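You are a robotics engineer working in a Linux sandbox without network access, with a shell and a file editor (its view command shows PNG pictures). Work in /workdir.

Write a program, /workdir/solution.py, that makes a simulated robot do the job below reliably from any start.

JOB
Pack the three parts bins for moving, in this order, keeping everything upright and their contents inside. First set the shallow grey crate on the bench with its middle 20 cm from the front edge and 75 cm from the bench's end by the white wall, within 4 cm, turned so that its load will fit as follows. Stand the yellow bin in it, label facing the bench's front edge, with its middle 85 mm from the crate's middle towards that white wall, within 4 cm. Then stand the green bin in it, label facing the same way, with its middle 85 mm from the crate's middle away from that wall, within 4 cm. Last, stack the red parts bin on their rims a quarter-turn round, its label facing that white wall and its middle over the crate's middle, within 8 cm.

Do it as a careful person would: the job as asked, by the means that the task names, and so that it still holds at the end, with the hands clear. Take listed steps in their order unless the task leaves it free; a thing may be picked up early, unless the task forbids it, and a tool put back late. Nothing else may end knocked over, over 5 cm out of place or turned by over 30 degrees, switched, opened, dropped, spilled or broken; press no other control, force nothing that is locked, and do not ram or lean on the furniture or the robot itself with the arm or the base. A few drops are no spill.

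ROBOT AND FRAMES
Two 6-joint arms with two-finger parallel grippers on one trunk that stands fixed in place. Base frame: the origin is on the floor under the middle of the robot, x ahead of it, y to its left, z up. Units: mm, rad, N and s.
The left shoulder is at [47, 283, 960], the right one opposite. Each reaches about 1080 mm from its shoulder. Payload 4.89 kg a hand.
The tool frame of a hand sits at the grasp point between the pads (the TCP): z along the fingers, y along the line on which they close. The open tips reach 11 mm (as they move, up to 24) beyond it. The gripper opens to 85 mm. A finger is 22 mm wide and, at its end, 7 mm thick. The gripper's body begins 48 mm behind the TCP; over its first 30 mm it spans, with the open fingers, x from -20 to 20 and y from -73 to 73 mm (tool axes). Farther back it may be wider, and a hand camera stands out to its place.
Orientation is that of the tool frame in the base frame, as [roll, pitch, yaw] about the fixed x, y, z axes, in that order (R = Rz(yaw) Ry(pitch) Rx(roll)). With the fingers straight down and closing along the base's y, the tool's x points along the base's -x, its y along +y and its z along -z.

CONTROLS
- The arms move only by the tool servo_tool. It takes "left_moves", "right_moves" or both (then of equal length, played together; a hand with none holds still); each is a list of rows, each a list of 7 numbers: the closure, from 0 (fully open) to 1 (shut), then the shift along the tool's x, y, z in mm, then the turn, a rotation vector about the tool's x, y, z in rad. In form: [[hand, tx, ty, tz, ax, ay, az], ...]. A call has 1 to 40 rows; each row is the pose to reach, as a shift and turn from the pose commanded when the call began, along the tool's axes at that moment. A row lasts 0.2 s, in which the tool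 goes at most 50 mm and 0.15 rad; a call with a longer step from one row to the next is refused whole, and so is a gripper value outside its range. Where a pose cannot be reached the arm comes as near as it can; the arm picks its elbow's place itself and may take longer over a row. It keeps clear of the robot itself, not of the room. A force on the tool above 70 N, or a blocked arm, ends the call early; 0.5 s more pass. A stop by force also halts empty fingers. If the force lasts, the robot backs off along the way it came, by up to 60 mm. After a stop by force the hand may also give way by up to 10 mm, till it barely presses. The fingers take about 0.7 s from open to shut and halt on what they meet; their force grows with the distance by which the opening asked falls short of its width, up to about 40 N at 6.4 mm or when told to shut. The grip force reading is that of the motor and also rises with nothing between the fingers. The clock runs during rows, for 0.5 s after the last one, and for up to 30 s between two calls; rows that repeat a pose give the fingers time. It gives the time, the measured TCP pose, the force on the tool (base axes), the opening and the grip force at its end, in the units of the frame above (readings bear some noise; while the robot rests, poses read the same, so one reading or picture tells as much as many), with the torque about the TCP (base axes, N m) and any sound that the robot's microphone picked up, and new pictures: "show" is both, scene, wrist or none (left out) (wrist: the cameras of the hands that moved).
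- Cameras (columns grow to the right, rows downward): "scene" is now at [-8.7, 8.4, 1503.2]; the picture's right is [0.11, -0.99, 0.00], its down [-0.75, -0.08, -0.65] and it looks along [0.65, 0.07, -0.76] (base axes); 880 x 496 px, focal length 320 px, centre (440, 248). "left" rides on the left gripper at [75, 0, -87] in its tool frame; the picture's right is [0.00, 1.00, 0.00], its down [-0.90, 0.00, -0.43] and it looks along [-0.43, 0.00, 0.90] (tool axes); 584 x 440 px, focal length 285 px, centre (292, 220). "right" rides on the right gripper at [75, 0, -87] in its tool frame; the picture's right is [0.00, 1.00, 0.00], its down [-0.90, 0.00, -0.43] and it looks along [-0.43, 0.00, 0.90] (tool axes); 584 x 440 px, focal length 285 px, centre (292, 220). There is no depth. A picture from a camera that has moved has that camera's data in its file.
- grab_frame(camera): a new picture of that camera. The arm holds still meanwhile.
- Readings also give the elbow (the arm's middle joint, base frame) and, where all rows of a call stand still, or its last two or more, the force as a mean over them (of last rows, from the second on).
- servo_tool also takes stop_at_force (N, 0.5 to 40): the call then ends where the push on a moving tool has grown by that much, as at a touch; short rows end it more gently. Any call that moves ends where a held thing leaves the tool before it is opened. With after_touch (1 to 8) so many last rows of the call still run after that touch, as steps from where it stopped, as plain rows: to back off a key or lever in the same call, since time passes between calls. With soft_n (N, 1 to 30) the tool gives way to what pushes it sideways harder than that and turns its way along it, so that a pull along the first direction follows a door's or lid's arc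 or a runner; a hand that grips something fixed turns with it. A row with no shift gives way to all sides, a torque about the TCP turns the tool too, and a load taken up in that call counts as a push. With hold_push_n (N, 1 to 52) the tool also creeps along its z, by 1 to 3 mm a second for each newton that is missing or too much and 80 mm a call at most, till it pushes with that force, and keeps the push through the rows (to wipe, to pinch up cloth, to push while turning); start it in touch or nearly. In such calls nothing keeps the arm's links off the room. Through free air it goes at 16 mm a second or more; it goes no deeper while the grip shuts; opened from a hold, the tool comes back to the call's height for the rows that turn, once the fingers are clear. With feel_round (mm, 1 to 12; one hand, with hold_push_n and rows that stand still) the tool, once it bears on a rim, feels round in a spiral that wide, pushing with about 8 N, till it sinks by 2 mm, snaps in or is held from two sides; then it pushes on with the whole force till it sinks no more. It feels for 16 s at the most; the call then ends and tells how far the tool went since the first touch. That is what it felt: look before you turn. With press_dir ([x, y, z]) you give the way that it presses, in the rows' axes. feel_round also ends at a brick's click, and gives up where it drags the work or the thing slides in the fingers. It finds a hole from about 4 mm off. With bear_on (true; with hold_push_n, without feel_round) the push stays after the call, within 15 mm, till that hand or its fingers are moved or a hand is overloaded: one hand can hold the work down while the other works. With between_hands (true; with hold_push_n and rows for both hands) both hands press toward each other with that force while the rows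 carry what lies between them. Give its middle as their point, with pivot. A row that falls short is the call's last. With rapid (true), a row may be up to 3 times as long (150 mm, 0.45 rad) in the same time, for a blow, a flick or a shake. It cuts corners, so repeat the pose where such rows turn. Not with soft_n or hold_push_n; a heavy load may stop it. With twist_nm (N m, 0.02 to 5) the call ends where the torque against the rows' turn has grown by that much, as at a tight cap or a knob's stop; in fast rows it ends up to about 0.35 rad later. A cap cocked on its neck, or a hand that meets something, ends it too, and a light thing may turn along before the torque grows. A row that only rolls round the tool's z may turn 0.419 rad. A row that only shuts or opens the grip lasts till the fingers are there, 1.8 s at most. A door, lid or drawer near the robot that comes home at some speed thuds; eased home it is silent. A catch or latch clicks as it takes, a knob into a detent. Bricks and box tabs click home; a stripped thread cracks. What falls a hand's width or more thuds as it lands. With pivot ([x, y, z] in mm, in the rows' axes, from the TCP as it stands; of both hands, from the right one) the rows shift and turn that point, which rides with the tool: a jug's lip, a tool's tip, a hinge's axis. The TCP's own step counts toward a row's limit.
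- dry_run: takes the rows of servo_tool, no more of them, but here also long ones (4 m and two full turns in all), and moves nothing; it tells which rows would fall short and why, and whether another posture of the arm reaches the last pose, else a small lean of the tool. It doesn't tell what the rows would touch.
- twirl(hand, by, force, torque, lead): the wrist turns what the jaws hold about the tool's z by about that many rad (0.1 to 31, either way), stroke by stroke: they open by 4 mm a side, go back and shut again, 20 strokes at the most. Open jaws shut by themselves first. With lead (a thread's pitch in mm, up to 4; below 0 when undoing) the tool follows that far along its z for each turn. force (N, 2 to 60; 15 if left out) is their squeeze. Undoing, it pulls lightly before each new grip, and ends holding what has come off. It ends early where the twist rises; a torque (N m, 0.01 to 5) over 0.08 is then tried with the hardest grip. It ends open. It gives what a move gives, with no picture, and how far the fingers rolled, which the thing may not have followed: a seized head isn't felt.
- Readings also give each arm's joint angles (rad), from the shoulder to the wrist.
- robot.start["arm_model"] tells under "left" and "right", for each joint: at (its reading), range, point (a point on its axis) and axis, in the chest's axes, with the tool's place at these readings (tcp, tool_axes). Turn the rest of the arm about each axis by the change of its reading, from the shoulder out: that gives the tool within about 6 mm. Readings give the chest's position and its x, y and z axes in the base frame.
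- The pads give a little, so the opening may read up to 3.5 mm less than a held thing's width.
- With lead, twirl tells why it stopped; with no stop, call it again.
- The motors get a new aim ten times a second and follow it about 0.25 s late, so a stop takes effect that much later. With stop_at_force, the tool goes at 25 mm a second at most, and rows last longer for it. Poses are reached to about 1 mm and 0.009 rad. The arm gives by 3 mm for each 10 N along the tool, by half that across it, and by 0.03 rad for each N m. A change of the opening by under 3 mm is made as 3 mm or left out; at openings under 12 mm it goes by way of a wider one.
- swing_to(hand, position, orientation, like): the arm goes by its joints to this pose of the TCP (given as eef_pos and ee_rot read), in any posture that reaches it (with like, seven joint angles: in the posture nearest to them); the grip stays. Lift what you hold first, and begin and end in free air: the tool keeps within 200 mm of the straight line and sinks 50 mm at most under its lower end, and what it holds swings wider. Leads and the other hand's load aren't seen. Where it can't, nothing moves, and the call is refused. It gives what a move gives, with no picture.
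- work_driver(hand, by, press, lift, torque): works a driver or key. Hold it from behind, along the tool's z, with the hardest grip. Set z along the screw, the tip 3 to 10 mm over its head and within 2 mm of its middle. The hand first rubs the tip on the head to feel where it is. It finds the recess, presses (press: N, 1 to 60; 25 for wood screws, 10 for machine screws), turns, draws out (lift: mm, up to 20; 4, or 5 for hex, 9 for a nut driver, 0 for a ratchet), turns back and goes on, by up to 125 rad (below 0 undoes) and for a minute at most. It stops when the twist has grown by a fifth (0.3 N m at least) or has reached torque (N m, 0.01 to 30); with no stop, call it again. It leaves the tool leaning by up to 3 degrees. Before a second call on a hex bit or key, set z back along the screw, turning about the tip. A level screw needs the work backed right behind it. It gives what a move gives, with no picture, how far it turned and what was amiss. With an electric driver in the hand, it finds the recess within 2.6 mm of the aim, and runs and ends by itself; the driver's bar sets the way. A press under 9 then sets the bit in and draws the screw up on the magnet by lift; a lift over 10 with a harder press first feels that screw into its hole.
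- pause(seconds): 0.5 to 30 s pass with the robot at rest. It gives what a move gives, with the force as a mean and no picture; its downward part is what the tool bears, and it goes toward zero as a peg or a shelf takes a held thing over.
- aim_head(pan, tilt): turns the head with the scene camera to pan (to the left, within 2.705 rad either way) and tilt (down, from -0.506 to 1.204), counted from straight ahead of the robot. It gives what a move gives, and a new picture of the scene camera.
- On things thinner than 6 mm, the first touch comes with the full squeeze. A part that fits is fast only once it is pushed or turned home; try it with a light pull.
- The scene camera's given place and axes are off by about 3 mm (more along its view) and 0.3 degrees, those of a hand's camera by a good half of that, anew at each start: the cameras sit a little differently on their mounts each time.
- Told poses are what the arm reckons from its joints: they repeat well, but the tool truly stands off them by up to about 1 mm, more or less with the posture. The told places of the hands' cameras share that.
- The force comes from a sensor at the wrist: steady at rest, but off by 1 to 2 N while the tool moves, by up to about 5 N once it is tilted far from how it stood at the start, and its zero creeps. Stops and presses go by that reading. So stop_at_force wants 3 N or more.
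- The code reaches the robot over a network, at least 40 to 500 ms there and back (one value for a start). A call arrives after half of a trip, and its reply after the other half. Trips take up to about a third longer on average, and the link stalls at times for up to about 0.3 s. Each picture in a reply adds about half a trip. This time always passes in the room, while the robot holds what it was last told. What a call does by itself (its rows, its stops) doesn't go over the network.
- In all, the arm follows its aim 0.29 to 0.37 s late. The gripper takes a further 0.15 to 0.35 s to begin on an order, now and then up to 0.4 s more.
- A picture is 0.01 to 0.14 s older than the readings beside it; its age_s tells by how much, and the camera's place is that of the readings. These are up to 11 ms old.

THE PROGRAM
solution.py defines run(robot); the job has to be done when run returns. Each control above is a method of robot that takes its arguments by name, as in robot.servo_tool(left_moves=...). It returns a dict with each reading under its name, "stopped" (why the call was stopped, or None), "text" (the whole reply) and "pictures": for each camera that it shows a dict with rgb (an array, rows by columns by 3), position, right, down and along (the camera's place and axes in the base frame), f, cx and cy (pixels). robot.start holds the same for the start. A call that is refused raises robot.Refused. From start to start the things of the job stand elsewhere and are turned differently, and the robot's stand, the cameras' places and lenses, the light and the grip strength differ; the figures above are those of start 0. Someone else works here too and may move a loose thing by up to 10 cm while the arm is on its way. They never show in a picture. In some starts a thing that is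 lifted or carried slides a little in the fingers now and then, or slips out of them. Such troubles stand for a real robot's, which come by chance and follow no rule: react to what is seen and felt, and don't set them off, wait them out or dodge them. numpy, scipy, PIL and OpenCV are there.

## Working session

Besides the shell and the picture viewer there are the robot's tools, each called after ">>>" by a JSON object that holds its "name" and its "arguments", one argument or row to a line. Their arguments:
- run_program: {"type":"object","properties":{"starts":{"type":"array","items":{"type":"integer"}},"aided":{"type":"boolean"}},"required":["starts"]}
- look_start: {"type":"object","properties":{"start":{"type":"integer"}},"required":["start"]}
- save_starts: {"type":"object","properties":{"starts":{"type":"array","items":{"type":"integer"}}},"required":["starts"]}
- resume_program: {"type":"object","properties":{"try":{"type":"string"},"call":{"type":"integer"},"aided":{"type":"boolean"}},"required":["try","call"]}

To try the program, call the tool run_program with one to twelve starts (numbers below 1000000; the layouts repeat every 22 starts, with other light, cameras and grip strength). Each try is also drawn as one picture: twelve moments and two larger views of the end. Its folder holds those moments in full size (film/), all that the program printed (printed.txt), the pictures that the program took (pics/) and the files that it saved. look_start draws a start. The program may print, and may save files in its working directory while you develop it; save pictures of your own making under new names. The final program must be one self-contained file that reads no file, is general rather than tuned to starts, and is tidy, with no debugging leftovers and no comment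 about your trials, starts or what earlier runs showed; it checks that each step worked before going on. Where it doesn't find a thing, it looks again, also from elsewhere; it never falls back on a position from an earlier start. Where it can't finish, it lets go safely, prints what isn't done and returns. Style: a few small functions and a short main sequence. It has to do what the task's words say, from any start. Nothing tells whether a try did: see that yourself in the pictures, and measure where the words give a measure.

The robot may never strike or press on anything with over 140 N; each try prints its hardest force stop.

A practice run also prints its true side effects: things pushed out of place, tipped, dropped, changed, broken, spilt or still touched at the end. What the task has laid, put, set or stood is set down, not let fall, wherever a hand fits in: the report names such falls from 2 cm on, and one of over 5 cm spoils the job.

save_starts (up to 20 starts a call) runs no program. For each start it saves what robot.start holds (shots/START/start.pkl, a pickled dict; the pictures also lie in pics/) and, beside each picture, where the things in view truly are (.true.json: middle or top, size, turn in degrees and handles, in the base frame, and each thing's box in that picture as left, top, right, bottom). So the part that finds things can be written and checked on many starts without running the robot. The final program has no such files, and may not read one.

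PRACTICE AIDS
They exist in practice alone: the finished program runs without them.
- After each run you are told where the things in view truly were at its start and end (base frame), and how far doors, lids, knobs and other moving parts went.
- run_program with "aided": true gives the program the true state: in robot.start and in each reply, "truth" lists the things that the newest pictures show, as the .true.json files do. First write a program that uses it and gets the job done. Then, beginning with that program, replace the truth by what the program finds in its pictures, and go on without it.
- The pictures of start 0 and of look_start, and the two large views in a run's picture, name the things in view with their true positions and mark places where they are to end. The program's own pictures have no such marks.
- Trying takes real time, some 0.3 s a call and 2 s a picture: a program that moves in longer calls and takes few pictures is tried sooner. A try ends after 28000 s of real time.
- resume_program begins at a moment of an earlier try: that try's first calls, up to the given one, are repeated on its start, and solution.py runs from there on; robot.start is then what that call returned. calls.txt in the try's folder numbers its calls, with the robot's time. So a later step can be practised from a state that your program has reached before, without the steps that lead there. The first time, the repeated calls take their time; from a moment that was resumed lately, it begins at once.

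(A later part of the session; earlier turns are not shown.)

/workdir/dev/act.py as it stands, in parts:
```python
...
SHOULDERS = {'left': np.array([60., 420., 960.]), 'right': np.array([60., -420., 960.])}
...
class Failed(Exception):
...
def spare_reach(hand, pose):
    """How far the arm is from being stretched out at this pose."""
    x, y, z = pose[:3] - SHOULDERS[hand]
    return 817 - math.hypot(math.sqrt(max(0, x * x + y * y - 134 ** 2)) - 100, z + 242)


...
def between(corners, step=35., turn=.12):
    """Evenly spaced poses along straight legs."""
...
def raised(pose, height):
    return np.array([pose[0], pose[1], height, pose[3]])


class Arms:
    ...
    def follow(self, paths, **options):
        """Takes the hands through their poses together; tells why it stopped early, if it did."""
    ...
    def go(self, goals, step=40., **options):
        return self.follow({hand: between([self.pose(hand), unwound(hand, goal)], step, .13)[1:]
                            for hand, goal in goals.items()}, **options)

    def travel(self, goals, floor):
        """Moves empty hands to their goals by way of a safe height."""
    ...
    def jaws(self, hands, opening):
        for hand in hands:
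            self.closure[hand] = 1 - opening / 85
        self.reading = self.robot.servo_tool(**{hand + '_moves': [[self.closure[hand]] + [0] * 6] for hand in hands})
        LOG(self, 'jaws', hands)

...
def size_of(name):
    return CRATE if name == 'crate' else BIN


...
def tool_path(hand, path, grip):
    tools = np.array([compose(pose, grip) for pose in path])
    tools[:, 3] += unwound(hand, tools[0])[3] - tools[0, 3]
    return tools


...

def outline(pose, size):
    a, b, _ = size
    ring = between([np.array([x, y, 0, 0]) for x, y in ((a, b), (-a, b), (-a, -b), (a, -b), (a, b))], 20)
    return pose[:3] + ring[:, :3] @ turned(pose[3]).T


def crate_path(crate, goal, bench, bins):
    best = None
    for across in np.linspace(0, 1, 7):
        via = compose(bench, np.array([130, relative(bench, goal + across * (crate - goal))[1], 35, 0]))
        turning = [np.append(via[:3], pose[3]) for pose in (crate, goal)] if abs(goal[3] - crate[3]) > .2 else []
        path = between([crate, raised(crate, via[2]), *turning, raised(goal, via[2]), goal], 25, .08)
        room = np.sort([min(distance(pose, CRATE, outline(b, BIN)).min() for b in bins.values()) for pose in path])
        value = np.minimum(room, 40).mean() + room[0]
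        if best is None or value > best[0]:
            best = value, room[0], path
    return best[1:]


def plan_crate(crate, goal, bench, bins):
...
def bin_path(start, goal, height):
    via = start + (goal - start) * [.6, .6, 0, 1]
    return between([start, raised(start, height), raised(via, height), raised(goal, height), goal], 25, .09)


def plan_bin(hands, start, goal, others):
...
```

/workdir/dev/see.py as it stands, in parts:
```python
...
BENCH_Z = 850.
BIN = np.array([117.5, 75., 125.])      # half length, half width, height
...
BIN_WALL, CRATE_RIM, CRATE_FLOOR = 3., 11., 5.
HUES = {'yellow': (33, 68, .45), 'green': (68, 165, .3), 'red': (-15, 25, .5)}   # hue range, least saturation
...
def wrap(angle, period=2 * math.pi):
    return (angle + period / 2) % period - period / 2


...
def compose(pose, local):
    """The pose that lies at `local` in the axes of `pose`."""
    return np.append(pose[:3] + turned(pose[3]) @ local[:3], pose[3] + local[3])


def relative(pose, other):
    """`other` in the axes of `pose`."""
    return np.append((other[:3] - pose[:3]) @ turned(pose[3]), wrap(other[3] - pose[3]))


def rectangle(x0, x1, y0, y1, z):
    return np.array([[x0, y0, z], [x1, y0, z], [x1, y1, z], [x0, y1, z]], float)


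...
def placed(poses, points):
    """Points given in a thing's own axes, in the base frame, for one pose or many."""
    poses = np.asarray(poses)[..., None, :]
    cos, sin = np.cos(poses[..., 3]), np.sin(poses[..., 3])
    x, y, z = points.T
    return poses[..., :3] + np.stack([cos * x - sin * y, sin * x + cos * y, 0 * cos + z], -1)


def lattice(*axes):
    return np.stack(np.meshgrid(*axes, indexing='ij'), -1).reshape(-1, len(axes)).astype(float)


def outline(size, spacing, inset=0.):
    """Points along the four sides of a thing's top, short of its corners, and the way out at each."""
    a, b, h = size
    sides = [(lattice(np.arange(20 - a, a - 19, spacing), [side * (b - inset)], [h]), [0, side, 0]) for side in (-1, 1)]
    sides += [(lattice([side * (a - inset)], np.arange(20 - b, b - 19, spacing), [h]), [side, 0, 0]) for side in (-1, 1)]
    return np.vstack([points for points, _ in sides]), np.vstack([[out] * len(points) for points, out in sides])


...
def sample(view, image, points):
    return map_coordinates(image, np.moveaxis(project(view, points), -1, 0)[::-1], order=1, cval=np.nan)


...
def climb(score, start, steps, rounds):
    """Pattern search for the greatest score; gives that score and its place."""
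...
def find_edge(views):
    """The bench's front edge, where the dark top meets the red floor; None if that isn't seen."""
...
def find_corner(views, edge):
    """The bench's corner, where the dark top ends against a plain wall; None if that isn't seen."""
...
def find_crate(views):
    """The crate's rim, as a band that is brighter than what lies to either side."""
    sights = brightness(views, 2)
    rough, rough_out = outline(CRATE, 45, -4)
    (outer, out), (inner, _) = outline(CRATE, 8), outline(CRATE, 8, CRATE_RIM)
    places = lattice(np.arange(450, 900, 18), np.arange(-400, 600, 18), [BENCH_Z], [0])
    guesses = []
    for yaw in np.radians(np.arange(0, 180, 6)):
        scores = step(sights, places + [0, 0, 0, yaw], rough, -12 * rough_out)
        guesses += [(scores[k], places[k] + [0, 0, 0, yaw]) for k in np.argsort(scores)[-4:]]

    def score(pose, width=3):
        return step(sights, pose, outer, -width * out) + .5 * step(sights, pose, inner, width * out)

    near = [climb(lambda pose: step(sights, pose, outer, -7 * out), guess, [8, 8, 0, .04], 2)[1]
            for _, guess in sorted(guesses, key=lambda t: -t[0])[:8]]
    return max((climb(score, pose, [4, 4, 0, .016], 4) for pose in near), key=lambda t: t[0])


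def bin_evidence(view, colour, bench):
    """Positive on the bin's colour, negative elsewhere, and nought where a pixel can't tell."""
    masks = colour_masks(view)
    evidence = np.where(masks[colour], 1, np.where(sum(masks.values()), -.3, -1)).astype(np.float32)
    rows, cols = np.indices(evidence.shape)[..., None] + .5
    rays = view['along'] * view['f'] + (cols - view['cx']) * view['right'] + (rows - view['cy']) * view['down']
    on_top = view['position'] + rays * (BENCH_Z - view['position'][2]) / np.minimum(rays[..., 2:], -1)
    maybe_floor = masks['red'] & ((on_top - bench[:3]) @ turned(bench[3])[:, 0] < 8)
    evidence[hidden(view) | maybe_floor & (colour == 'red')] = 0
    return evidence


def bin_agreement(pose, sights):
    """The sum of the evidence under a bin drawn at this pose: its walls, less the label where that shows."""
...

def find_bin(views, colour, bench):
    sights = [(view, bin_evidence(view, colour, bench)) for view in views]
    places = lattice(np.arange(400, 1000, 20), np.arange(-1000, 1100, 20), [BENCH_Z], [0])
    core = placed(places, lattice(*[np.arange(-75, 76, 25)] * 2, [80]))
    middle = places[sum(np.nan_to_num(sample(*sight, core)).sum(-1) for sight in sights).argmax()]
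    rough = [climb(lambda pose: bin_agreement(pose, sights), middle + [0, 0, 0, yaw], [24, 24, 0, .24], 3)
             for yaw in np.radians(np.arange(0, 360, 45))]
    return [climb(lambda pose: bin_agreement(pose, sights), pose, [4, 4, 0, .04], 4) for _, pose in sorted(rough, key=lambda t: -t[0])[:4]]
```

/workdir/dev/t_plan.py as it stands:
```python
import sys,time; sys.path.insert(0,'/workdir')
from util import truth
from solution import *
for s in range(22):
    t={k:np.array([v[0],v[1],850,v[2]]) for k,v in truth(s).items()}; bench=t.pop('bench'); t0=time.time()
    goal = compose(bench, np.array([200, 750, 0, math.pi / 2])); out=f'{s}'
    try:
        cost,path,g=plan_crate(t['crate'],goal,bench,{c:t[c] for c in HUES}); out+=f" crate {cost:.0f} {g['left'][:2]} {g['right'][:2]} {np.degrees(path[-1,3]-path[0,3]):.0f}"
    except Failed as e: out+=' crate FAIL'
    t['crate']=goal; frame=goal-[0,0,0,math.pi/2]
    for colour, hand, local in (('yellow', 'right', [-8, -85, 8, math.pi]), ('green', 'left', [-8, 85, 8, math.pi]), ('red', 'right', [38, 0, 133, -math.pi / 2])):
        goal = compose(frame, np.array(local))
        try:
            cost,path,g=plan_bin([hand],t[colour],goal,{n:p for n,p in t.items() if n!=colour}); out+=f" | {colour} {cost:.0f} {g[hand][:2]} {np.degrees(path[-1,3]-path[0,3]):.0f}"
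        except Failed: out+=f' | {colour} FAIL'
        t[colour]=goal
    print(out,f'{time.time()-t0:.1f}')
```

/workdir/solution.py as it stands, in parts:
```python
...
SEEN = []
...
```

```bash
cd /workdir/dev && python3 - <<'EOF'
s=open('see.py').read()
a=s.index('    return max((climb(score, pose, [4, 4, 0, .016], 4)'); b=s.index('def bin_evidence')
s=s[:a]+'''    top, pose = max((climb(score, pose, [4, 4, 0, .016], 4) for pose in near), key=lambda t: t[0])
    NOTE('crate', top)
    return pose if top > .6 else None


'''+s[b:]
a=s.index('def find_bin(views, colour, bench):')
s=s[:a]+'''def find_bin(views, colour, bench, height):
    """The bin of this colour, standing upright at this height; None if it isn't seen so."""
    sights = [(view, bin_evidence(view, colour, bench)) for view in views]
    places = lattice(np.arange(400, 1000, 20), np.arange(-1000, 1100, 20), [height], [0])
    core = placed(places, lattice(*[np.arange(-75, 76, 25)] * 2, [80]))
    middle = places[sum(np.nan_to_num(sample(*sight, core)).sum(-1) for sight in sights).argmax()]

    def score(pose):
        return bin_agreement(pose, sights)

    rough = sorted((climb(score, middle + [0, 0, 0, yaw], [24, 24, 0, .24], 3)
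                    for yaw in np.radians(np.arange(0, 360, 45))), key=lambda t: -t[0])
    top, pose = max((climb(score, pose, [4, 4, 0, .04], 4) for _, pose in rough[:4]), key=lambda t: t[0])
    coloured = sum((evidence > 0).sum() for _, evidence in sights)
    NOTE(colour, top, top / max(coloured, 1))
    return pose if top > 1500 else None
'''
open('see.py','w').write(s)
s=open('act.py').read()
a=s.index('def outline(pose, size):'); b=s.index('def crate_path')
s=s[:a]+s[b:]
s=s.replace("outline(b, BIN)).min()","placed(b, rim)).min()").replace("""    best = None
    for across""","""    rim = np.vstack([outline(BIN, 20)[0], rectangle(-BIN[0], BIN[0], -BIN[1], BIN[1], 0)])
    best = None
    for across""")
s=s.replace("""    via = start + (goal - start) * [.6, .6, 0, 1]
    return between([start, raised(start, height), raised(via, height), raised(goal, height), goal], 25, .09)""","""    return between([start, raised(start, height), raised(goal, height), goal], 25, .09)""")
open('act.py','w').write(s)
EOF
cat > main2.py <<'EOF'


# ---------------------------------------------------------------- dev
np.set_printoptions(precision=1, suppress=True, linewidth=200)
LINES, TRUE, RECORD, STATE = [], {}, [], {'held': None, 'tag': ''}
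def NOTE(name, *v): LINES.append(f'    note {name} ' + ' '.join('%.2f' % x for x in v))
def LOG(arms, tag, hands):
    l = arms.reading
    LINES.append(f"  {l['time']:.1f} {STATE['tag']} {tag} " + ' '.join(f"{h[0]} {np.array(l[h+'_eef_pos'])} {np.degrees(arms.pose(h)[3]):.0f} F{l[h+'_ft_force']} M{l[h+'_moment']} w{l[h+'_gripper_width']}/{l[h+'_gripper_force']}" for h in hands) + f" {l['stopped'] or ''}")
    if l['stopped'] and STATE['tag'] != 'lower': print(f"{l['time']:.0f}", STATE['tag'], 'STOP', l['stopped'][:150]); LINES.append(l['text'])
def TRUTH(arms, r):
    T = r.get('truth', [])
    for x in T:
        if x['name'] not in ('parts bin', 'shallow crate'): continue
        p = np.array([*x['centre'], np.radians(x['yaw'] - 90), x['tilt']])
        if x['name'] == 'shallow crate': n = 'crate'
        elif len(TRUE) < 4: n = [c for c in HUES if c not in TRUE][0]
        else:
            n = min(HUES, key=lambda c: np.linalg.norm(TRUE[c][:3] - p[:3]))
            if STATE['held'] in HUES and np.linalg.norm(TRUE[n][:3] - p[:3]) > 8: n = STATE['held']
        if n in TRUE and np.abs(TRUE[n] - p).max() > 0:
            LINES.append(f"    TRUE {n} {p[:3]} {np.degrees(wrap(p[3])):.0f} tilt {p[4]}")
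            if n != STATE['held'] and np.linalg.norm(TRUE[n][:3] - p[:3]) > 4: print(f"{arms.reading['time']:.0f}", STATE['tag'], 'MOVED', n, p[:3] - TRUE[n][:3], round(np.degrees(wrap(p[3] - TRUE[n][3]))))
        TRUE[n] = p
def true_pose(n): return TRUE[n][:4] - [0, 0, size_of(n)[2] / 2, 0]
def show(name, p):
    if name in TRUE:
        e = p - true_pose(name); e[3] = np.degrees(wrap(e[3], np.pi if name == 'crate' else 2 * np.pi))
        LINES.append(f'  SEEN {STATE["tag"]} {name} err {e}')
        if np.abs(e[:2]).max() > 12 or abs(e[3]) > 3.5: print(STATE['tag'], 'SEEN BAD', name, e)
    else: LINES.append(f'  SEEN {name} {p}')
def tag(t): STATE['tag'] = t
def snap(arms, name, hands):
    v = arms.views('scene', *hands)
    RECORD.append(dict(tag=STATE['tag'], name=name, hands=hands, views=v, true={k: x.copy() for k, x in TRUE.items()}, tools={h: arms.pose(h) for h in hands}))
    return v

PARK = {'left': np.array([380., 280, 1330, 0]), 'right': np.array([380., -280, 1330, 0])}
LOADING = (('yellow', 'right', [-8, -85, CRATE_FLOOR, math.pi]), ('green', 'left', [-8, 85, CRATE_FLOOR, math.pi]), ('red', 'right', [38, 0, CRATE_FLOOR + BIN[2], -math.pi / 2]))

def over(hand, pose):
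    p = np.array([pose[0], pose[1], 1250, 0])
    while spare_reach(hand, p) < 15:
        p[:3] += .02 * (SHOULDERS[hand] - p[:3])
    return p

def find(views, name, bench, height):
    p = find_crate(views) if name == 'crate' else find_bin(views, name, bench, height)
    if p is not None: show(name, p)
    return p

def inhand(arms, name, grips):
    for h, g in grips.items():
        if name in TRUE:
            e = relative(true_pose(name), arms.pose(h)) - g; e[3] = np.degrees(wrap(e[3], np.pi))
            if name == 'crate': e[:2] = np.minimum(np.abs(e[:2]), np.abs(e[:2] + 2 * g[:2]))
            LINES.append(f'    INHAND {name} {h} {e} tilt {TRUE[name][4]}')
            if np.abs(e[:3]).max() > 9 or TRUE[name][4] > 4: print(f"{arms.reading['time']:.0f}", STATE['tag'], 'INHAND', name, h, e, 'tilt', TRUE[name][4], 'w', arms.reading[h + '_gripper_width'])

def move(arms, name, things, bench, plan):
    opening = 32 if name == 'crate' else 24
    for attempt in range(4):
        cost, path, grips = plan(things[name], {n: p for n, p in things.items() if n != name})
        LINES.append(f'PLAN {name} {cost:.0f} {grips} {np.degrees(path[-1, 3] - path[0, 3]):.0f}')
        hands = list(grips)
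        tools = {h: tool_path(h, path, g) for h, g in grips.items()}
        tag('hover')
        arms.travel({h: t[0] + [0, 0, 60, 0] for h, t in tools.items()}, 1050)
        arms.jaws(hands, opening)
        v = snap(arms, name, hands)
        find(v, name, bench, things[name][2])
        if TRUE and np.linalg.norm((true_pose(name) - things[name])[:2]) > 12:
            things[name] = true_pose(name); things[name][2] = BENCH_Z; continue
        tag('down')
        arms.go({h: t[0] for h, t in tools.items()}, 20, stop_at_force=10)
        snap(arms, name, hands)
        STATE['held'] = name
        arms.jaws(hands, 0)
        top = np.flatnonzero(path[:, 2] > path[:, 2].max() - 1e-3)
        for t_, a, b in (('lift', 1, top[0] + 1), ('carry', top[0] + 1, top[-1] + 1)):
            tag(t_)
            stop = arms.follow({h: t[a:b] for h, t in tools.items()})
            arms.reading = arms.robot.pause(seconds=.5); LOG(arms, 'pause', hands)
            snap(arms, name, hands); inhand(arms, name, grips)
            if stop: raise Failed(stop)
        tag('lower')
        arms.go({h: t[-1] - [0, 0, 8, 0] for h, t in tools.items()}, 10, stop_at_force=9)
        snap(arms, name, hands); inhand(arms, name, grips)
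        tag('free')
        arms.jaws(hands, 15 if name != 'crate' else 26)
        arms.go({h: arms.pose(h) + [0, 0, 48, 0] for h in hands}, 15)
        arms.views('scene')
        STATE['held'] = None
        things[name] = path[-1]
        return

def look(arms, hand, name, things, bench, offset=0):
    other = 'left' if hand == 'right' else 'right'
    arms.travel({hand: over(hand, things[name] + offset), other: PARK[other]}, 1050)
    if arms.closure[hand]: arms.jaws([hand], 85)
    p = find(snap(arms, name, [hand]), name, bench, things[name][2])
    if p is None: raise Failed('lost ' + name)
    things[name] = p

def job(arms):
    robot = arms.robot
    tag('park')
    arms.travel(PARK, 1100)
    robot.aim_head(pan=0, tilt=.75)
    views = snap(arms, 'all', ['left', 'right'])
    edge = find_edge(views[1:])
    bench = find_corner(views, edge)
    if bench is None: raise Failed('corner')
    things = {n: find(views, n, bench, BENCH_Z) for n in ('crate', *HUES)}
    tag('look')
    arms.travel({'left': over('left', things['crate'] - [90, 0, 0, 0]), 'right': compose(bench, np.array([80, 150, 430, math.pi / 2]))}, 1100)
    v = snap(arms, 'crate', ['left', 'right'])
    bench = find_corner(views + v[2:], edge)
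    if TRUE: LINES.append(f"  BENCH err {bench - (RECORD[0]['true']['crate'][:4] - [215, 930, 61, 0])}")
    things['crate'] = find(v[:2], 'crate', bench, BENCH_Z)
    goal = compose(bench, np.array([200, 750, 0, math.pi / 2]))
    move(arms, 'crate', things, bench, lambda pose, others: plan_crate(pose, goal, bench, others))
    tag('check')
    arms.jaws(['left', 'right'], 85)
    look(arms, 'left', 'crate', things, bench, np.array([-90, 40, 0, 0]))
    crate = things['crate']
    frame = np.append(crate[:3], bench[3] + wrap(crate[3] - bench[3] - math.pi / 2, math.pi))
    for colour, hand, local in LOADING:
        tag('look')
        look(arms, hand, colour, things, bench)
        goal = compose(frame, np.array(local))
        move(arms, colour, things, bench, lambda pose, others: plan_bin([hand], pose, goal, others))
        tag('check')
        look(arms, hand, colour, things, bench)
    tag('end')
    arms.travel(PARK, 1100)
    snap(arms, 'all', ['left', 'right'])

def run(robot):
    import pickle
    try:
        job(Arms(robot))
    except Failed as e:
        print('FAILED', e)
    finally:
        open('log.txt', 'w').write('\n'.join(LINES))
        for r in RECORD:
            for v in r['views']: v['rgb'] = cv2.imencode('.png', v['rgb'])[1]
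        pickle.dump(RECORD, open('rec.pkl', 'wb'))
EOF
cat see.py act.py main2.py > ../solution.py; sed -i "s/\[-8, -85, 8, math.pi\]/[-8, -85, 5, math.pi]/; s/\[-8, 85, 8, math.pi\]/[-8, 85, 5, math.pi]/; s/133/130/" t_plan.py; python3 t_plan.py
```

```text
0 crate 29 [-150.  -151.5] [150.  151.5] 90 | yellow 7 [ -5.  -73.5] 0 | green 17 [ -5.  -73.5] -62 | red 15 [ -5.  -73.5] 81 0.3
1 crate 54 [-120.  -151.5] [196.5 105. ] 90 | yellow 39 [-5.  73.5] 163 | green 95 [-5.  73.5] -181 | red 12 [ -5.  -73.5] 19 0.3
2 crate 62 [-120.  -151.5] [196.5 105. ] 90 | yellow 50 [ 20.  -73.5] 0 | green 11 [ -5.  -73.5] -14 | red 59 [ -5.  -73.5] -168 0.3
3 crate 29 [-150.  -151.5] [150.  151.5] 90 | yellow 7 [ -5.  -73.5] 0 | green 35 [ -5.  -73.5] -150 | red 15 [ -5.  -73.5] 83 0.3
4 crate 13 [-150.  -151.5] [150.  151.5] 90 | yellow 1 [ -5.  -73.5] -0 | green 23 [ -5.  -73.5] -87 | red 17 [ -5.  -73.5] -80 0.3
5 crate 62 [-120.  -151.5] [196.5 105. ] 90 | yellow 8 [-5.  73.5] 1 | green 11 [ -5.  -73.5] -18 | red 55 [ -5.  -73.5] -142 0.3
6 crate 9 [-150.  -151.5] [150.  151.5] 90 | yellow 1 [ -5.  -73.5] 0 | green 20 [ -5.  -73.5] -79 | red 15 [ -5.  -73.5] -60 0.3
7 crate 9 [-150.  -151.5] [150.  151.5] 90 | yellow 1 [ -5.  -73.5] 0 | green 12 [ -5.  -73.5] -23 | red 7 [ -5.  -73.5] -6 0.3
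8 crate 10 [-150.  -151.5] [150.  151.5] 90 | yellow 1 [ -5.  -73.5] 0 | green 16 [ -5.  -73.5] 33 | red 10 [ -5.  -73.5] 42 0.3
9 crate 54 [-120.  -151.5] [196.5 105. ] 90 | yellow 8 [-5.  73.5] 0 | green 28 [ -5.  -73.5] 101 | red 21 [ -5.  -73.5] 94 0.3
10 crate 13 [-150.  -151.5] [150.  151.5] 90 | yellow 7 [ -5.  -73.5] 36 | green 9 [ -5.  -73.5] -3 | red 18 [ -5.  -73.5] -88 0.3
11 crate 29 [-150.  -151.5] [150.  151.5] 90 | yellow 7 [ -5.  -73.5] 0 | green 23 [ -5.  -73.5] -88 | red 10 [ -5.  -73.5] 45 0.3
12 crate 54 [-120.  -151.5] [196.5 105. ] 90 | yellow 39 [-5.  73.5] -162 | green 12 [ -5.  -73.5] 16 | red 12 [ -5.  -73.5] -14 0.3
13 crate 62 [-120.  -151.5] [196.5 105. ] 90 | yellow 8 [-5.  73.5] 1 | green 78 [-5.  73.5] -211 | red 42 [ -5.  -73.5] 66 0.3
14 crate 9 [-150.  -151.5] [150.  151.5] 90 | yellow 1 [ -5.  -73.5] 0 | green 78 [-5.  73.5] -210 | red 19 [ -5.  -73.5] -93 0.3
15 crate 29 [-150.  -151.5] [150.  151.5] 90 | yellow 7 [ -5.  -73.5] 0 | green 10 [ -5.  -73.5] -10 | red 9 [ -5.  -73.5] 36 0.3
16 crate 9 [-150.  -151.5] [150.  151.5] 90 | yellow 32 [ -5.  -73.5] 176 | green 35 [ -5.  -73.5] -155 | red 15 [ -5.  -73.5] 87 0.3
17 crate 29 [-150.  -151.5] [150.  151.5] 90 | yellow 7 [ -5.  -73.5] 0 | green 15 [ -5.  -73.5] 30 | red 12 [ -5.  -73.5] -41 0.3
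18 crate 29 [-150.  -151.5] [150.  151.5] 90 | yellow 7 [ -5.  -73.5] 0 | green 9 [ -5.  -73.5] -4 | red 29 [ -5.  -73.5] 185 0.3
19 crate 29 [-150.  -151.5] [150.  151.5] 90 | yellow 7 [ -5.  -73.5] 0 | green 36 [ -5.  -73.5] -157 | red 8 [ -5.  -73.5] -14 0.3
20 crate 54 [-120.  -151.5] [196.5 105. ] 90 | yellow 8 [-5.  73.5] 0 | green 27 [ -5.  -73.5] -108 | red 26 [ -5.  -73.5] -116 0.3
21 crate 29 [-150.  -151.5] [150.  151.5] 90 | yellow 7 [ -5.  -73.5] 0 | green 10 [ -5.  -73.5] 2 | red 12 [ -5.  -73.5] 64 0.3
```

>>> {"name": "run_program", "arguments": {
  "starts": [66,67,68,69,70,71,72,73,74,75,76],
  "aided": true
}}

```text
start 66: the program ran to its end; ended at 210 s after 133 calls; force stops 0; side effects: none; picture: runs/007_start66/film.png
truly, at the start (base frame, mm): shallow crate middle [715.0, 230.0, 911.0], turned -90.0 degrees; finishing end top [800.0, 100.0, 850.0], turned -90.0 degrees; parts bin middle [640.0, -300.0, 912.0], turned -90.0 degrees; parts bin middle [604.0, 581.0, 912.0], turned -28.0 degrees; parts bin middle [643.0, -504.0, 912.0], turned -81.0 degrees; eye bolt middle [580.0, 519.0, 858.0], turned -20.0 degrees
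truly, at the end (base frame, mm): shallow crate middle [694.0, 48.0, 911.0], turned 0.0 degrees; finishing end top [800.0, 100.0, 850.0], turned -90.0 degrees; parts bin middle [683.0, -36.0, 917.0], turned -90.0 degrees; parts bin middle [685.0, 135.0, 917.0], turned -90.0 degrees; parts bin middle [732.0, 45.0, 1042.0], turned 0.0 degrees
truly, parts that move: top drawer unit drawer slides from 0 (shut) to 375 (open) mm: 0 at the start, 0 to 0 on the way, 0 at the end; alcohol spray bottle trigger turns from 0 (shut) to 20 (open) degrees: -0 at the start, -0 to -0 on the way, -0 at the end

start 67: the program ran to its end; ended at 199 s after 138 calls; force stops 0; side effects: none; picture: runs/007_start67/film.png
truly, at the start (base frame, mm): shallow crate middle [765.0, 180.0, 911.0], turned -90.0 degrees; finishing end top [850.0, 50.0, 850.0], turned -90.0 degrees; parts bin middle [665.0, -330.0, 912.0], turned 107.0 degrees; parts bin middle [693.0, 439.0, 912.0], turned 91.0 degrees; parts bin middle [712.0, -609.0, 912.0], turned -19.0 degrees; eye bolt middle [693.0, 439.0, 858.0], turned 91.0 degrees
truly, at the end (base frame, mm): shallow crate middle [747.0, -8.0, 911.0], turned 0.0 degrees; finishing end top [850.0, 50.0, 850.0], turned -90.0 degrees; parts bin middle [745.0, -93.0, 917.0], turned -90.0 degrees; parts bin middle [748.0, 77.0, 917.0], turned -89.0 degrees; parts bin middle [789.0, -9.0, 1042.0], turned 0.0 degrees
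truly, parts that move: top drawer unit drawer slides from 0 (shut) to 375 (open) mm: 0 at the start, 0 to 0 on the way, 0 at the end; second drawer unit drawer slides from 0 (shut) to 375 (open) mm: 0 at the start, 0 to 0 on the way, 0 at the end
park SEEN BAD red [ 9.5 -5.   0.5 -4.2]

start 68: the program ran to its end; ended at 161 s after 135 calls; force stops 0; side effects: none; picture: runs/007_start68/film.png
truly, at the start (base frame, mm): shallow crate middle [765.0, 230.0, 911.0], turned -90.0 degrees; finishing end top [850.0, 100.0, 850.0], turned -90.0 degrees; parts bin middle [690.0, -300.0, 912.0], turned -90.0 degrees; parts bin middle [680.0, 679.0, 912.0], turned -76.0 degrees; parts bin middle [711.0, -519.0, 912.0], turned 168.0 degrees; bolt middle [624.0, -308.0, 863.0], turned -82.0 degrees
truly, at the end (base frame, mm): shallow crate middle [744.0, 52.0, 911.0], turned -1.0 degrees; finishing end top [850.0, 100.0, 850.0], turned -90.0 degrees; parts bin middle [731.0, -38.0, 917.0], turned -91.0 degrees; parts bin middle [735.0, 135.0, 917.0], turned -91.0 degrees; parts bin middle [780.0, 46.0, 1042.0], turned -1.0 degrees
truly, parts that move: top drawer unit drawer slides from 0 (shut) to 375 (open) mm: 0 at the start, 0 to 0 on the way, 0 at the end; second drawer unit drawer slides from 0 (shut) to 375 (open) mm: 0 at the start, 0 to 0 on the way, 0 at the end; blow gun trigger turns from 0 (shut) to 12 (open) degrees: -0 at the start, -0 to -0 on the way, -0 at the end
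hover SEEN BAD green [ -2.   -3.    0.5 179.5]
hover SEEN BAD red [-127.    21.     0.5 -179.8]

start 69: the program ran to its end; ended at 173 s after 135 calls; force stops 0; side effects: none; picture: runs/007_start69/film.png
truly, at the start (base frame, mm): shallow crate middle [715.0, 230.0, 911.0], turned -90.0 degrees; finishing end top [800.0, 100.0, 850.0], turned -90.0 degrees; parts bin middle [640.0, -300.0, 912.0], turned -90.0 degrees; parts bin middle [617.0, 604.0, 912.0], turned 60.0 degrees; parts bin middle [637.0, -476.0, 912.0], turned -83.0 degrees
truly, at the end (base frame, mm): shallow crate middle [698.0, 46.0, 911.0], turned 0.0 degrees; finishing end top [800.0, 100.0, 850.0], turned -90.0 degrees; parts bin middle [692.0, -38.0, 917.0], turned -89.0 degrees; parts bin middle [690.0, 131.0, 917.0], turned -90.0 degrees; parts bin middle [738.0, 46.0, 1042.0], turned 1.0 degrees
truly, parts that move: top drawer unit drawer slides from 0 (shut) to 375 (open) mm: 0 at the start, 0 to 0 on the way, 0 at the end
hover SEEN BAD green [13.  -8.   0.5  1. ]

start 70: the program ran to its end; ended at 212 s after 133 calls; force stops 0; side effects: none; picture: runs/007_start70/film.png
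truly, at the start (base frame, mm): shallow crate middle [715.0, 180.0, 911.0], turned -90.0 degrees; finishing end top [800.0, 50.0, 850.0], turned -90.0 degrees; parts bin middle [640.0, -350.0, 912.0], turned -90.0 degrees; parts bin middle [683.0, 472.0, 912.0], turned -3.0 degrees; parts bin middle [608.0, -607.0, 912.0], turned 80.0 degrees; eye bolt middle [687.0, 406.0, 858.0], turned 5.0 degrees; bolt middle [574.0, -358.0, 863.0], turned -82.0 degrees; eye bolt middle [683.0, 472.0, 858.0], turned -3.0 degrees; bolt middle [640.0, -350.0, 863.0], turned -90.0 degrees
truly, at the end (base frame, mm): shallow crate middle [697.0, 7.0, 911.0], turned 0.0 degrees; finishing end top [800.0, 50.0, 850.0], turned -90.0 degrees; parts bin middle [686.0, -75.0, 917.0], turned -90.0 degrees; parts bin middle [687.0, 94.0, 917.0], turned -90.0 degrees; parts bin middle [735.0, 19.0, 1042.0], turned 0.0 degrees
truly, parts that move: top drawer unit drawer slides from 0 (shut) to 375 (open) mm: 0 at the start, 0 to 0 on the way, 0 at the end
190 carry INHAND red right [10.7  1.5  2.6  0.4] tilt 2.0 w 2.9
193 lower INHAND red right [10.7  0.5  0.1  0.4] tilt 0.0 w 2.9

start 71: the program ran to its end; ended at 160 s after 115 calls; force stops 0; side effects: parts bin tipped; eye bolt tipped; eye bolt tipped; eye bolt tipped; picture: runs/007_start71/film.png
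truly, at the start (base frame, mm): shallow crate middle [765.0, 230.0, 911.0], turned -90.0 degrees; finishing end top [850.0, 100.0, 850.0], turned -90.0 degrees; parts bin middle [671.0, -281.0, 912.0], turned -91.0 degrees; parts bin middle [671.0, 575.0, 912.0], turned -72.0 degrees; parts bin middle [663.0, -576.0, 912.0], turned 142.0 degrees
truly, at the end (base frame, mm): shallow crate middle [774.0, 237.0, 911.0], turned -1.0 degrees; parts bin middle [736.0, -40.0, 912.0], turned -91.0 degrees; parts bin middle [721.0, 132.0, 975.0], turned -91.0 degrees; parts bin middle [664.0, -577.0, 912.0], turned 142.0 degrees; steel flat washer middle [660.0, -574.0, 855.0], turned 142.0 degrees; steel flat washer middle [626.0, -631.0, 855.0], turned 134.0 degrees; steel flat washer middle [695.0, -517.0, 855.0], turned 150.0 degrees; worn build platform middle [920.0, -580.0, 895.0], turned -90.0 degrees; battery pack middle [1112.0, -590.0, 913.0], turned -90.0 degrees; microfibre cloth middle [952.0, -332.0, 853.0], its own corners [[832.0, -209.0, 853.0], [827.0, -443.0, 854.0], [1064.0, -450.0, 853.0], [1069.0, -216.0, 853.0]], 100% lying open
truly, parts that move: top drawer unit drawer slides from 0 (shut) to 375 (open) mm: 0 at the start, 0 to 0 on the way, 0 at the end; second drawer unit drawer slides from 0 (shut) to 375 (open) mm: 0 at the start, 0 to 0 on the way, 0 at the end; blow gun trigger turns from 0 (shut) to 12 (open) degrees: -0 at the start, -0 to -0 on the way, -0 at the end
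77 lift INHAND yellow right [-0.1 -3.1 20.2  0.6] tilt 4.0 w 3.2
82 carry MOVED crate [ 32. 159.   0.] 0
82 carry INHAND yellow right [  0.5 -17.9  37.8  -0. ] tilt 16.0 w 7.2
89 lower MOVED crate [ 1. 32.  0.] -1
89 lower INHAND yellow right [-0.4  0.1 19.   0.5] tilt 0.0 w 2.8
hover SEEN BAD green [ -6.5  -2.    0.5 179.5]
131 lower INHAND green left [-14.9   0.3  -9.9   1.1] tilt 39.0 w 3.2
check SEEN BAD green [ 23.    5.  -57.5 179.6]
hover SEEN BAD red [-92.5  76.    0.5   0.2]
158 lift STOP stopped in row 6 (right hand): the held thing left the tool; the commanded pose is now the measured one
159 lift INHAND red right [  1.6   0.3 110.9  -0.1] tilt 0.0 w 0.0
FAILED stopped in row 6 (right hand): the held thing left the tool; the commanded pose is now the measured one

start 72: the program ran to its end; ended at 211 s after 134 calls; force stops 0; side effects: none; picture: runs/007_start72/film.png
truly, at the start (base frame, mm): shallow crate middle [665.0, 230.0, 911.0], turned -90.0 degrees; finishing end top [750.0, 100.0, 850.0], turned -90.0 degrees; parts bin middle [590.0, -300.0, 912.0], turned -90.0 degrees; parts bin middle [625.0, 666.0, 912.0], turned -11.0 degrees; parts bin middle [548.0, -569.0, 912.0], turned 60.0 degrees
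truly, at the end (base frame, mm): shallow crate middle [647.0, 59.0, 911.0], turned 0.0 degrees; finishing end top [750.0, 100.0, 850.0], turned -90.0 degrees; parts bin middle [639.0, -25.0, 917.0], turned -90.0 degrees; parts bin middle [635.0, 145.0, 917.0], turned -90.0 degrees; parts bin middle [682.0, 64.0, 1042.0], turned 0.0 degrees
truly, parts that move: top drawer unit drawer slides from 0 (shut) to 375 (open) mm: 0 at the start, 0 to 0 on the way, 0 at the end; blow gun trigger turns from 0 (shut) to 12 (open) degrees: -0 at the start, -0 to -0 on the way, -0 at the end
84 lift INHAND yellow right [ 1.6  3.2 12.6 -0.4] tilt 3.0 w 3.1
90 carry INHAND yellow right [ 1.8  2.7 11.2  0.1] tilt 2.0 w 3.1
190 carry INHAND red right [5.2 1.3 9.1 0.1] tilt 2.0 w 2.7

start 73: the program ran to its end; ended at 181 s after 134 calls; force stops 0; side effects: none; picture: runs/007_start73/film.png
truly, at the start (base frame, mm): shallow crate middle [665.0, 230.0, 911.0], turned -90.0 degrees; finishing end top [750.0, 100.0, 850.0], turned -90.0 degrees; parts bin middle [590.0, -300.0, 912.0], turned -90.0 degrees; parts bin middle [566.0, 624.0, 912.0], turned -67.0 degrees; parts bin middle [540.0, -547.0, 912.0], turned 6.0 degrees
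truly, at the end (base frame, mm): shallow crate middle [645.0, 44.0, 911.0], turned 0.0 degrees; finishing end top [750.0, 100.0, 850.0], turned -90.0 degrees; parts bin middle [638.0, -43.0, 917.0], turned -90.0 degrees; parts bin middle [637.0, 126.0, 917.0], turned -90.0 degrees; parts bin middle [683.0, 41.0, 1042.0], turned 0.0 degrees
truly, parts that move: top drawer unit drawer slides from 0 (shut) to 375 (open) mm: 0 at the start, 0 to 0 on the way, 0 at the end; blow gun trigger turns from 0 (shut) to 12 (open) degrees: -0 at the start, -0 to -0 on the way, -0 at the end

start 74: the program ran to its end; ended at 162 s after 134 calls; force stops 0; side effects: none; picture: runs/007_start74/film.png
truly, at the start (base frame, mm): shallow crate middle [665.0, 180.0, 911.0], turned -90.0 degrees; finishing end top [750.0, 50.0, 850.0], turned -90.0 degrees; parts bin middle [590.0, -350.0, 912.0], turned -90.0 degrees; parts bin middle [567.0, 579.0, 912.0], turned -123.0 degrees; parts bin middle [548.0, -575.0, 912.0], turned -42.0 degrees
truly, at the end (base frame, mm): shallow crate middle [648.0, -2.0, 911.0], turned 0.0 degrees; finishing end top [750.0, 50.0, 850.0], turned -90.0 degrees; parts bin middle [641.0, -85.0, 917.0], turned -90.0 degrees; parts bin middle [641.0, 84.0, 917.0], turned -90.0 degrees; parts bin middle [688.0, -3.0, 1042.0], turned 0.0 degrees
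truly, parts that move: top drawer unit drawer slides from 0 (shut) to 375 (open) mm: 0 at the start, 0 to 0 on the way, 0 at the end; blow gun trigger turns from 0 (shut) to 12 (open) degrees: -0 at the start, -0 to -0 on the way, -0 at the end
hover SEEN BAD green [-16.  -50.5   0.5  35.6]

start 75: the program ran to its end; ended at 168 s after 134 calls; force stops 0; side effects: none; picture: runs/007_start75/film.png
truly, at the start (base frame, mm): shallow crate middle [765.0, 180.0, 911.0], turned -90.0 degrees; finishing end top [850.0, 50.0, 850.0], turned -90.0 degrees; parts bin middle [690.0, -350.0, 912.0], turned -90.0 degrees; parts bin middle [710.0, 498.0, 912.0], turned 169.0 degrees; parts bin middle [677.0, -562.0, 912.0], turned -94.0 degrees; bolt middle [624.0, -358.0, 863.0], turned -82.0 degrees
truly, at the end (base frame, mm): shallow crate middle [749.0, 1.0, 911.0], turned 0.0 degrees; finishing end top [850.0, 50.0, 850.0], turned -90.0 degrees; parts bin middle [739.0, -84.0, 917.0], turned -90.0 degrees; parts bin middle [746.0, 89.0, 917.0], turned -90.0 degrees; parts bin middle [788.0, -1.0, 1042.0], turned 0.0 degrees
truly, parts that move: top drawer unit drawer slides from 0 (shut) to 375 (open) mm: 0 at the start, 0 to 0 on the way, 0 at the end; second drawer unit drawer slides from 0 (shut) to 375 (open) mm: 0 at the start, 0 to 0 on the way, 0 at the end; blow gun trigger turns from 0 (shut) to 12 (open) degrees: -0 at the start, -0 to -0 on the way, -0 at the end

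start 76: the program ran to its end; ended at 113 s after 85 calls; force stops 0; side effects: none; picture: runs/007_start76/film.png
truly, at the start (base frame, mm): shallow crate middle [715.0, 180.0, 911.0], turned -90.0 degrees; finishing end top [800.0, 50.0, 850.0], turned -90.0 degrees; parts bin middle [606.0, -350.0, 912.0], turned -126.0 degrees; parts bin middle [587.0, 488.0, 912.0], turned -87.0 degrees; parts bin middle [618.0, -576.0, 912.0], turned 88.0 degrees; bolt middle [548.0, -318.0, 863.0], turned -117.0 degrees; eye bolt middle [522.0, 477.0, 858.0], turned -79.0 degrees; bolt middle [606.0, -350.0, 863.0], turned -125.0 degrees; eye bolt middle [587.0, 488.0, 858.0], turned -87.0 degrees
truly, at the end (base frame, mm): shallow crate middle [698.0, 5.0, 911.0], turned 0.0 degrees; finishing end top [800.0, 50.0, 850.0], turned -90.0 degrees; parts bin middle [685.0, -82.0, 917.0], turned -90.0 degrees; parts bin middle [587.0, 497.0, 912.0], turned -87.0 degrees; parts bin middle [618.0, -576.0, 912.0], turned 88.0 degrees; eye bolt middle [587.0, 489.0, 858.0], turned -87.0 degrees; eye bolt middle [653.0, 501.0, 858.0], turned -95.0 degrees; eye bolt middle [522.0, 479.0, 858.0], turned -79.0 degrees; resin gear middle [845.0, 620.0, 867.0], turned -90.0 degrees; resin bracket middle [845.0, 440.0, 870.0], turned -114.0 degrees; steel drip tray middle [885.0, 530.0, 860.0], turned -90.0 degrees; resin knob middle [925.0, 530.0, 871.0], turned -78.0 degrees
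truly, parts that move: top drawer unit drawer slides from 0 (shut) to 375 (open) mm: 0 at the start, 0 to 0 on the way, 0 at the end; blow gun trigger turns from 0 (shut) to 12 (open) degrees: -0 at the start, -0 to -0 on the way, -0 at the end
111 lift STOP stopped in row 5 (left hand): the held thing left the tool; the commanded pose is now the measured one
112 lift INHAND green left [ -2.9  10.5 103.5   0.2] tilt 0.0 w 0.0
FAILED stopped in row 5 (left hand): the held thing left the tool; the commanded pose is now the measured one
```

```bash
cd /workdir/runs && grep -v "note" 007_start71/log.txt | sed -n '18,200p' | cut -c1-210 | head -75
```

```text
    TRUE crate [762. 231. 943.] -180 tilt 1.0
    INHAND crate left [ 0.7  1.5  0.6 -0.2] tilt 1.0
    INHAND crate right [ 0.2  1.1  0.3 -0.1] tilt 1.0
  38.3 carry move l [608.1 287.6 992.3] 59 F[0.3, 1.1, -5.3] M[0.16, 0.32, -0.14] w10.8/22.6 r [ 660.2 -116.1  995.8] -32 F[-0.4, -0.3, -3.6] M[-0.09, 0.03, 0.04] w10.8/23.1 
  41.4 carry move l [592.4 165.5 991.5] 90 F[0.0, 0.3, -5.8] M[0.25, 0.38, -0.14] w10.8/23.1 r [ 848.9 -150.3  992.1] 0 F[-1.0, 0.1, -3.2] M[-0.27, -0.02, 0.13] w10.8/23.2 
  42.6 carry pause l [592.4 165.6 991.6] 90 F[1.1, -1.0, -5.4] M[0.26, 0.39, -0.13] w10.8/22.5 r [ 848.9 -150.2  992.3] 0 F[-1.3, 1.8, -3.2] M[-0.38, 0.03, 0.1] w10.8/22.9 
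    TRUE crate [743.  46. 945.] -90 tilt 1.0
    INHAND crate left [ 0.4  0.9  0.6 -0. ] tilt 1.0
    INHAND crate right [0.3 0.9 1.3 0. ] tilt 1.0
  46.3 lower move l [593.3 165.3 957.4] 90 F[0.2, -0.3, -1.2] M[0.3, 0.24, 0.01] w10.8/23.2 r [ 849.4 -150.5  957.3] -0 F[-1.5, 0.2, -2.5] M[-0.03, -0.4, 0.23] w10.8/23.0 stopped in row 5 (left hand): the force
    TRUE crate [745.  46. 911.] -90 tilt 0.0
    INHAND crate left [ 0.7  0.2  0.4 -0.1] tilt 0.0
    INHAND crate right [ 0.   0.6  0.3 -0.1] tilt 0.0
  49.0 free jaws l [593.4 165.3 957.4] 90 F[0.0, -0.2, 0.4] M[0.02, 0.0, -0.01] w26.4/0.1 r [ 849.  -150.1  957.6] -0 F[0.0, 0.1, 0.2] M[-0.01, -0.01, 0.0] w26.4/0.0 
  50.7 free move l [ 593.3  165.2 1005.5] 90 F[0.1, -0.1, 0.0] M[0.0, 0.02, -0.02] w26.4/0.1 r [ 848.8 -150.1 1005.3] -0 F[-0.3, 0.1, -0.1] M[-0.01, -0.06, -0.02] w26.4/0.1 
  53.1 check jaws l [ 593.4  165.2 1005.3] 90 F[0.1, -0.1, 0.0] M[0.02, 0.02, -0.02] w85.2/0.2 r [ 848.9 -150.1 1005.3] -0 F[-0.3, 0.5, -0.4] M[-0.06, -0.06, -0.02] w85.2/0.1 
  57.4 check move l [ 653.9   87.6 1250.1] 0 F[0.4, 0.0, 0.1] M[0.0, 0.08, -0.01] w85.2/0.1 r [ 381.1 -278.5 1330.6] -0 F[0.2, 0.7, -0.4] M[-0.1, 0.03, -0.02] w85.2/0.0 
  SEEN check crate err [-2.  -0.5  0.   0. ]
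  61.7 look move r [ 670.4 -281.3 1249.4] -0 F[-0.3, 0.4, 0.0] M[-0.07, -0.06, 0.0] w85.2/0.1 l [ 381.   280.1 1330.3] -0 F[0.3, -0.1, 0.0] M[0.02, 0.05, 0.0] w85.2/0.1 
  SEEN look yellow err [ 0.  -1.5  0.5 -0.4]
PLAN yellow 8 {'right': array([ -5. ,  73.5, 110. ,   3.1])} 1
  65.1 hover move r [ 674.7 -355.4 1020.7] -1 F[0.0, 0.2, 0.6] M[-0.02, -0.01, 0.0] w85.2/0.0 
  67.0 hover jaws r [ 674.7 -355.4 1020.7] -1 F[-0.1, 0.3, 0.8] M[-0.04, -0.03, 0.0] w23.6/0.0 
  SEEN hover yellow err [-0.5 -1.5  0.5 -0.1]
  71.2 down move r [ 674.9 -356.2  959.9] -1 F[-0.5, 0.4, 0.7] M[-0.06, -0.08, 0.01] w23.6/0.1 
  73.6 down jaws r [ 674.8 -356.1  959.9] -1 F[-1.4, 0.6, 3.6] M[0.28, 0.24, 0.06] w2.8/18.4 
  75.7 lift move r [ 673.5 -354.2 1107. ] -1 F[-0.7, 0.4, -4.6] M[-0.4, -0.09, -0.02] w3.2/19.1 
  77.0 lift pause r [ 673.6 -354.5 1106.7] -1 F[-0.1, 0.4, -4.9] M[-0.43, -0.01, -0.02] w3.2/18.9 
    TRUE yellow [ 671. -284. 1039.] 178 tilt 4.0
    INHAND yellow right [-0.1 -3.1 20.2  0.6] tilt 4.0
  80.7 carry move r [ 740.4 -114.1 1108.3] -0 F[-0.5, -2.9, -3.5] M[-0.45, 0.09, 0.04] w7.2/22.6 
  82.0 carry pause r [ 740.5 -113.6 1108.3] -0 F[-0.2, -2.8, -3.2] M[-0.45, 0.04, 0.06] w7.2/22.8 
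    TRUE crate [777. 205. 911.] -90 tilt 0.0
    TRUE yellow [ 736.  -58. 1023.] -180 tilt 16.0
    INHAND yellow right [  0.5 -17.9  37.8  -0. ] tilt 16.0
  89.0 lower move r [ 740.1 -112.7  979.5] -0 F[-1.0, -1.3, -1.8] M[-0.08, -0.21, -0.05] w2.8/18.8 stopped in row 15 (right hand): the force on the tool changed by as much as was asked; the commanded pose now l
    TRUE crate [778. 237. 911.] -91 tilt 0.0
    TRUE yellow [736. -39. 913.] 179 tilt 0.0
    INHAND yellow right [-0.4  0.1 19.   0.5] tilt 0.0
  91.9 free jaws r [ 740.2 -111.5  980.1] -0 F[0.0, 0.1, 0.4] M[-0.01, -0.01, -0.01] w14.8/0.0 
  93.6 free move r [ 739.6 -111.5 1027.8] -0 F[-0.4, 0.1, -0.4] M[-0.01, -0.06, -0.02] w14.8/0.1 
    TRUE yellow [736. -39. 912.] 179 tilt 0.0
  96.2 check move r [ 684.   -69.1 1227.6] -0 F[0.1, 0.3, 0.0] M[-0.04, 0.0, -0.01] w14.8/0.1 l [ 379.9  280.5 1330.6] -0 F[0.3, -0.2, 0.3] M[0.03, 0.04, -0.02] w85.2/0.1 
  98.3 check jaws r [ 684.1  -69.1 1227.3] -0 F[0.0, 0.1, 0.0] M[-0.02, 0.0, -0.02] w84.8/0.1 
  SEEN check yellow err [-1.  -3.5  5.5  0.2]
  102.7 look move l [ 672.7  578.  1250.8] 0 F[-0.2, -0.2, -0.2] M[0.04, -0.03, -0.02] w85.2/0.1 r [ 380.1 -281.2 1328.6] -0 F[0.2, 0.4, -0.2] M[-0.04, 0.04, -0.02] w84.8/0.1 
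  SEEN look green err [2.  1.  0.5 0.3]
PLAN green 11 {'left': array([ -5. , -73.5, 110. ,   3.1])} -18
  106.1 hover move l [ 654.2  648.6 1020.7] 18 F[0.3, 0.1, 0.3] M[-0.01, 0.05, 0.0] w85.2/0.0 
  108.2 hover jaws l [ 654.5  647.5 1020.8] 18 F[0.2, 0.0, 0.7] M[0.01, 0.04, -0.01] w24.4/0.0 
  SEEN hover green err [ -6.5  -2.    0.5 179.5]
  112.4 down move l [654.6 647.8 959.5] 18 F[0.1, 0.3, 0.2] M[-0.03, 0.03, 0.01] w24.4/0.1 
  114.7 down jaws l [654.6 647.7 959.5] 18 F[-0.8, 0.0, 0.3] M[-0.35, -0.05, -0.1] w3.2/18.0 
  117.1 lift move l [ 655.5  645.2 1111.8] 19 F[-0.1, 0.2, -4.8] M[0.26, 0.09, -0.02] w3.2/19.4 
  118.3 lift pause l [ 655.6  646.4 1112. ] 19 F[-0.1, 0.2, -4.4] M[0.28, 0.1, -0.02] w3.2/19.1 
    TRUE green [ 672.  577. 1061.] -161 tilt 3.0
    INHAND green left [-2.1  2.5  3.5 -0.4] tilt 3.0
  123.5 carry move l [ 740.9  203.6 1112.5] 0 F[-0.1, 0.2, -4.4] M[0.29, -0.01, -0.01] w3.2/18.6 
  124.7 carry pause l [ 740.9  203.7 1112.3] 0 F[-0.3, 0.6, -4.0] M[0.24, -0.03, 0.0] w3.2/19.0 
    TRUE green [ 735.  132. 1063.] -180 tilt 2.0
    INHAND green left [-0.9  1.8  1.8  0.2] tilt 2.0
  130.6 lower move l [ 741.2  203.8 1013.6] 0 F[0.9, 0.5, -0.9] M[0.0, -0.17, 0.1] w3.2/18.7 stopped in row 12 (left hand): the force on the tool changed by as much as was asked; the commanded pose now lies on 
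    TRUE crate [774. 237. 911.] -91 tilt 0.0
    TRUE yellow [736. -40. 912.] 179 tilt 0.0
    TRUE green [720. 131. 975.] 179 tilt 39.0
    TRUE green [720. 131. 976.] 179 tilt 39.0
    INHAND green left [-14.9   0.3  -9.9   1.1] tilt 39.0
  133.3 free jaws l [ 740.8  203.8 1013.9] 0 F[0.0, 0.1, 0.2] M[-0.01, 0.01, 0.0] w14.8/0.0 
  135.0 free move l [ 740.   203.9 1061.5] 0 F[-0.2, 0.0, -0.1] M[0.01, -0.02, -0.02] w14.8/0.0 
    TRUE green [721. 133. 975.] 179 tilt 38.0
  137.6 check move l [ 708.2  141.8 1238.3] -0 F[0.1, 0.4, 0.0] M[-0.05, 0.03, -0.01] w14.8/0.1 r [ 379.9 -280.3 1329.5] -0 F[0.0, 0.2, 0.2] M[-0.03, 0.0, 0.0] w84.8/0.0 
  139.5 check jaws l [ 708.3  142.  1238.1] -0 F[0.0, 0.3, 0.0] M[-0.04, 0.02, -0.01] w84.8/0.0 
    TRUE green [721. 132. 975.] 179 tilt 38.0
  SEEN check green err [ 23.    5.  -57.5 179.6]
  143.7 look move r [ 664.2 -577.9 1251.7] -0 F[-0.5, 0.6, 0.3] M[-0.07, -0.06, -0.01] w84.8/0.0 l [ 379.8  278.6 1330.9] 0 F[0.1, 0.3, 0.2] M[-0.03, 0.03, 0.0] w84.8/0.0 
```

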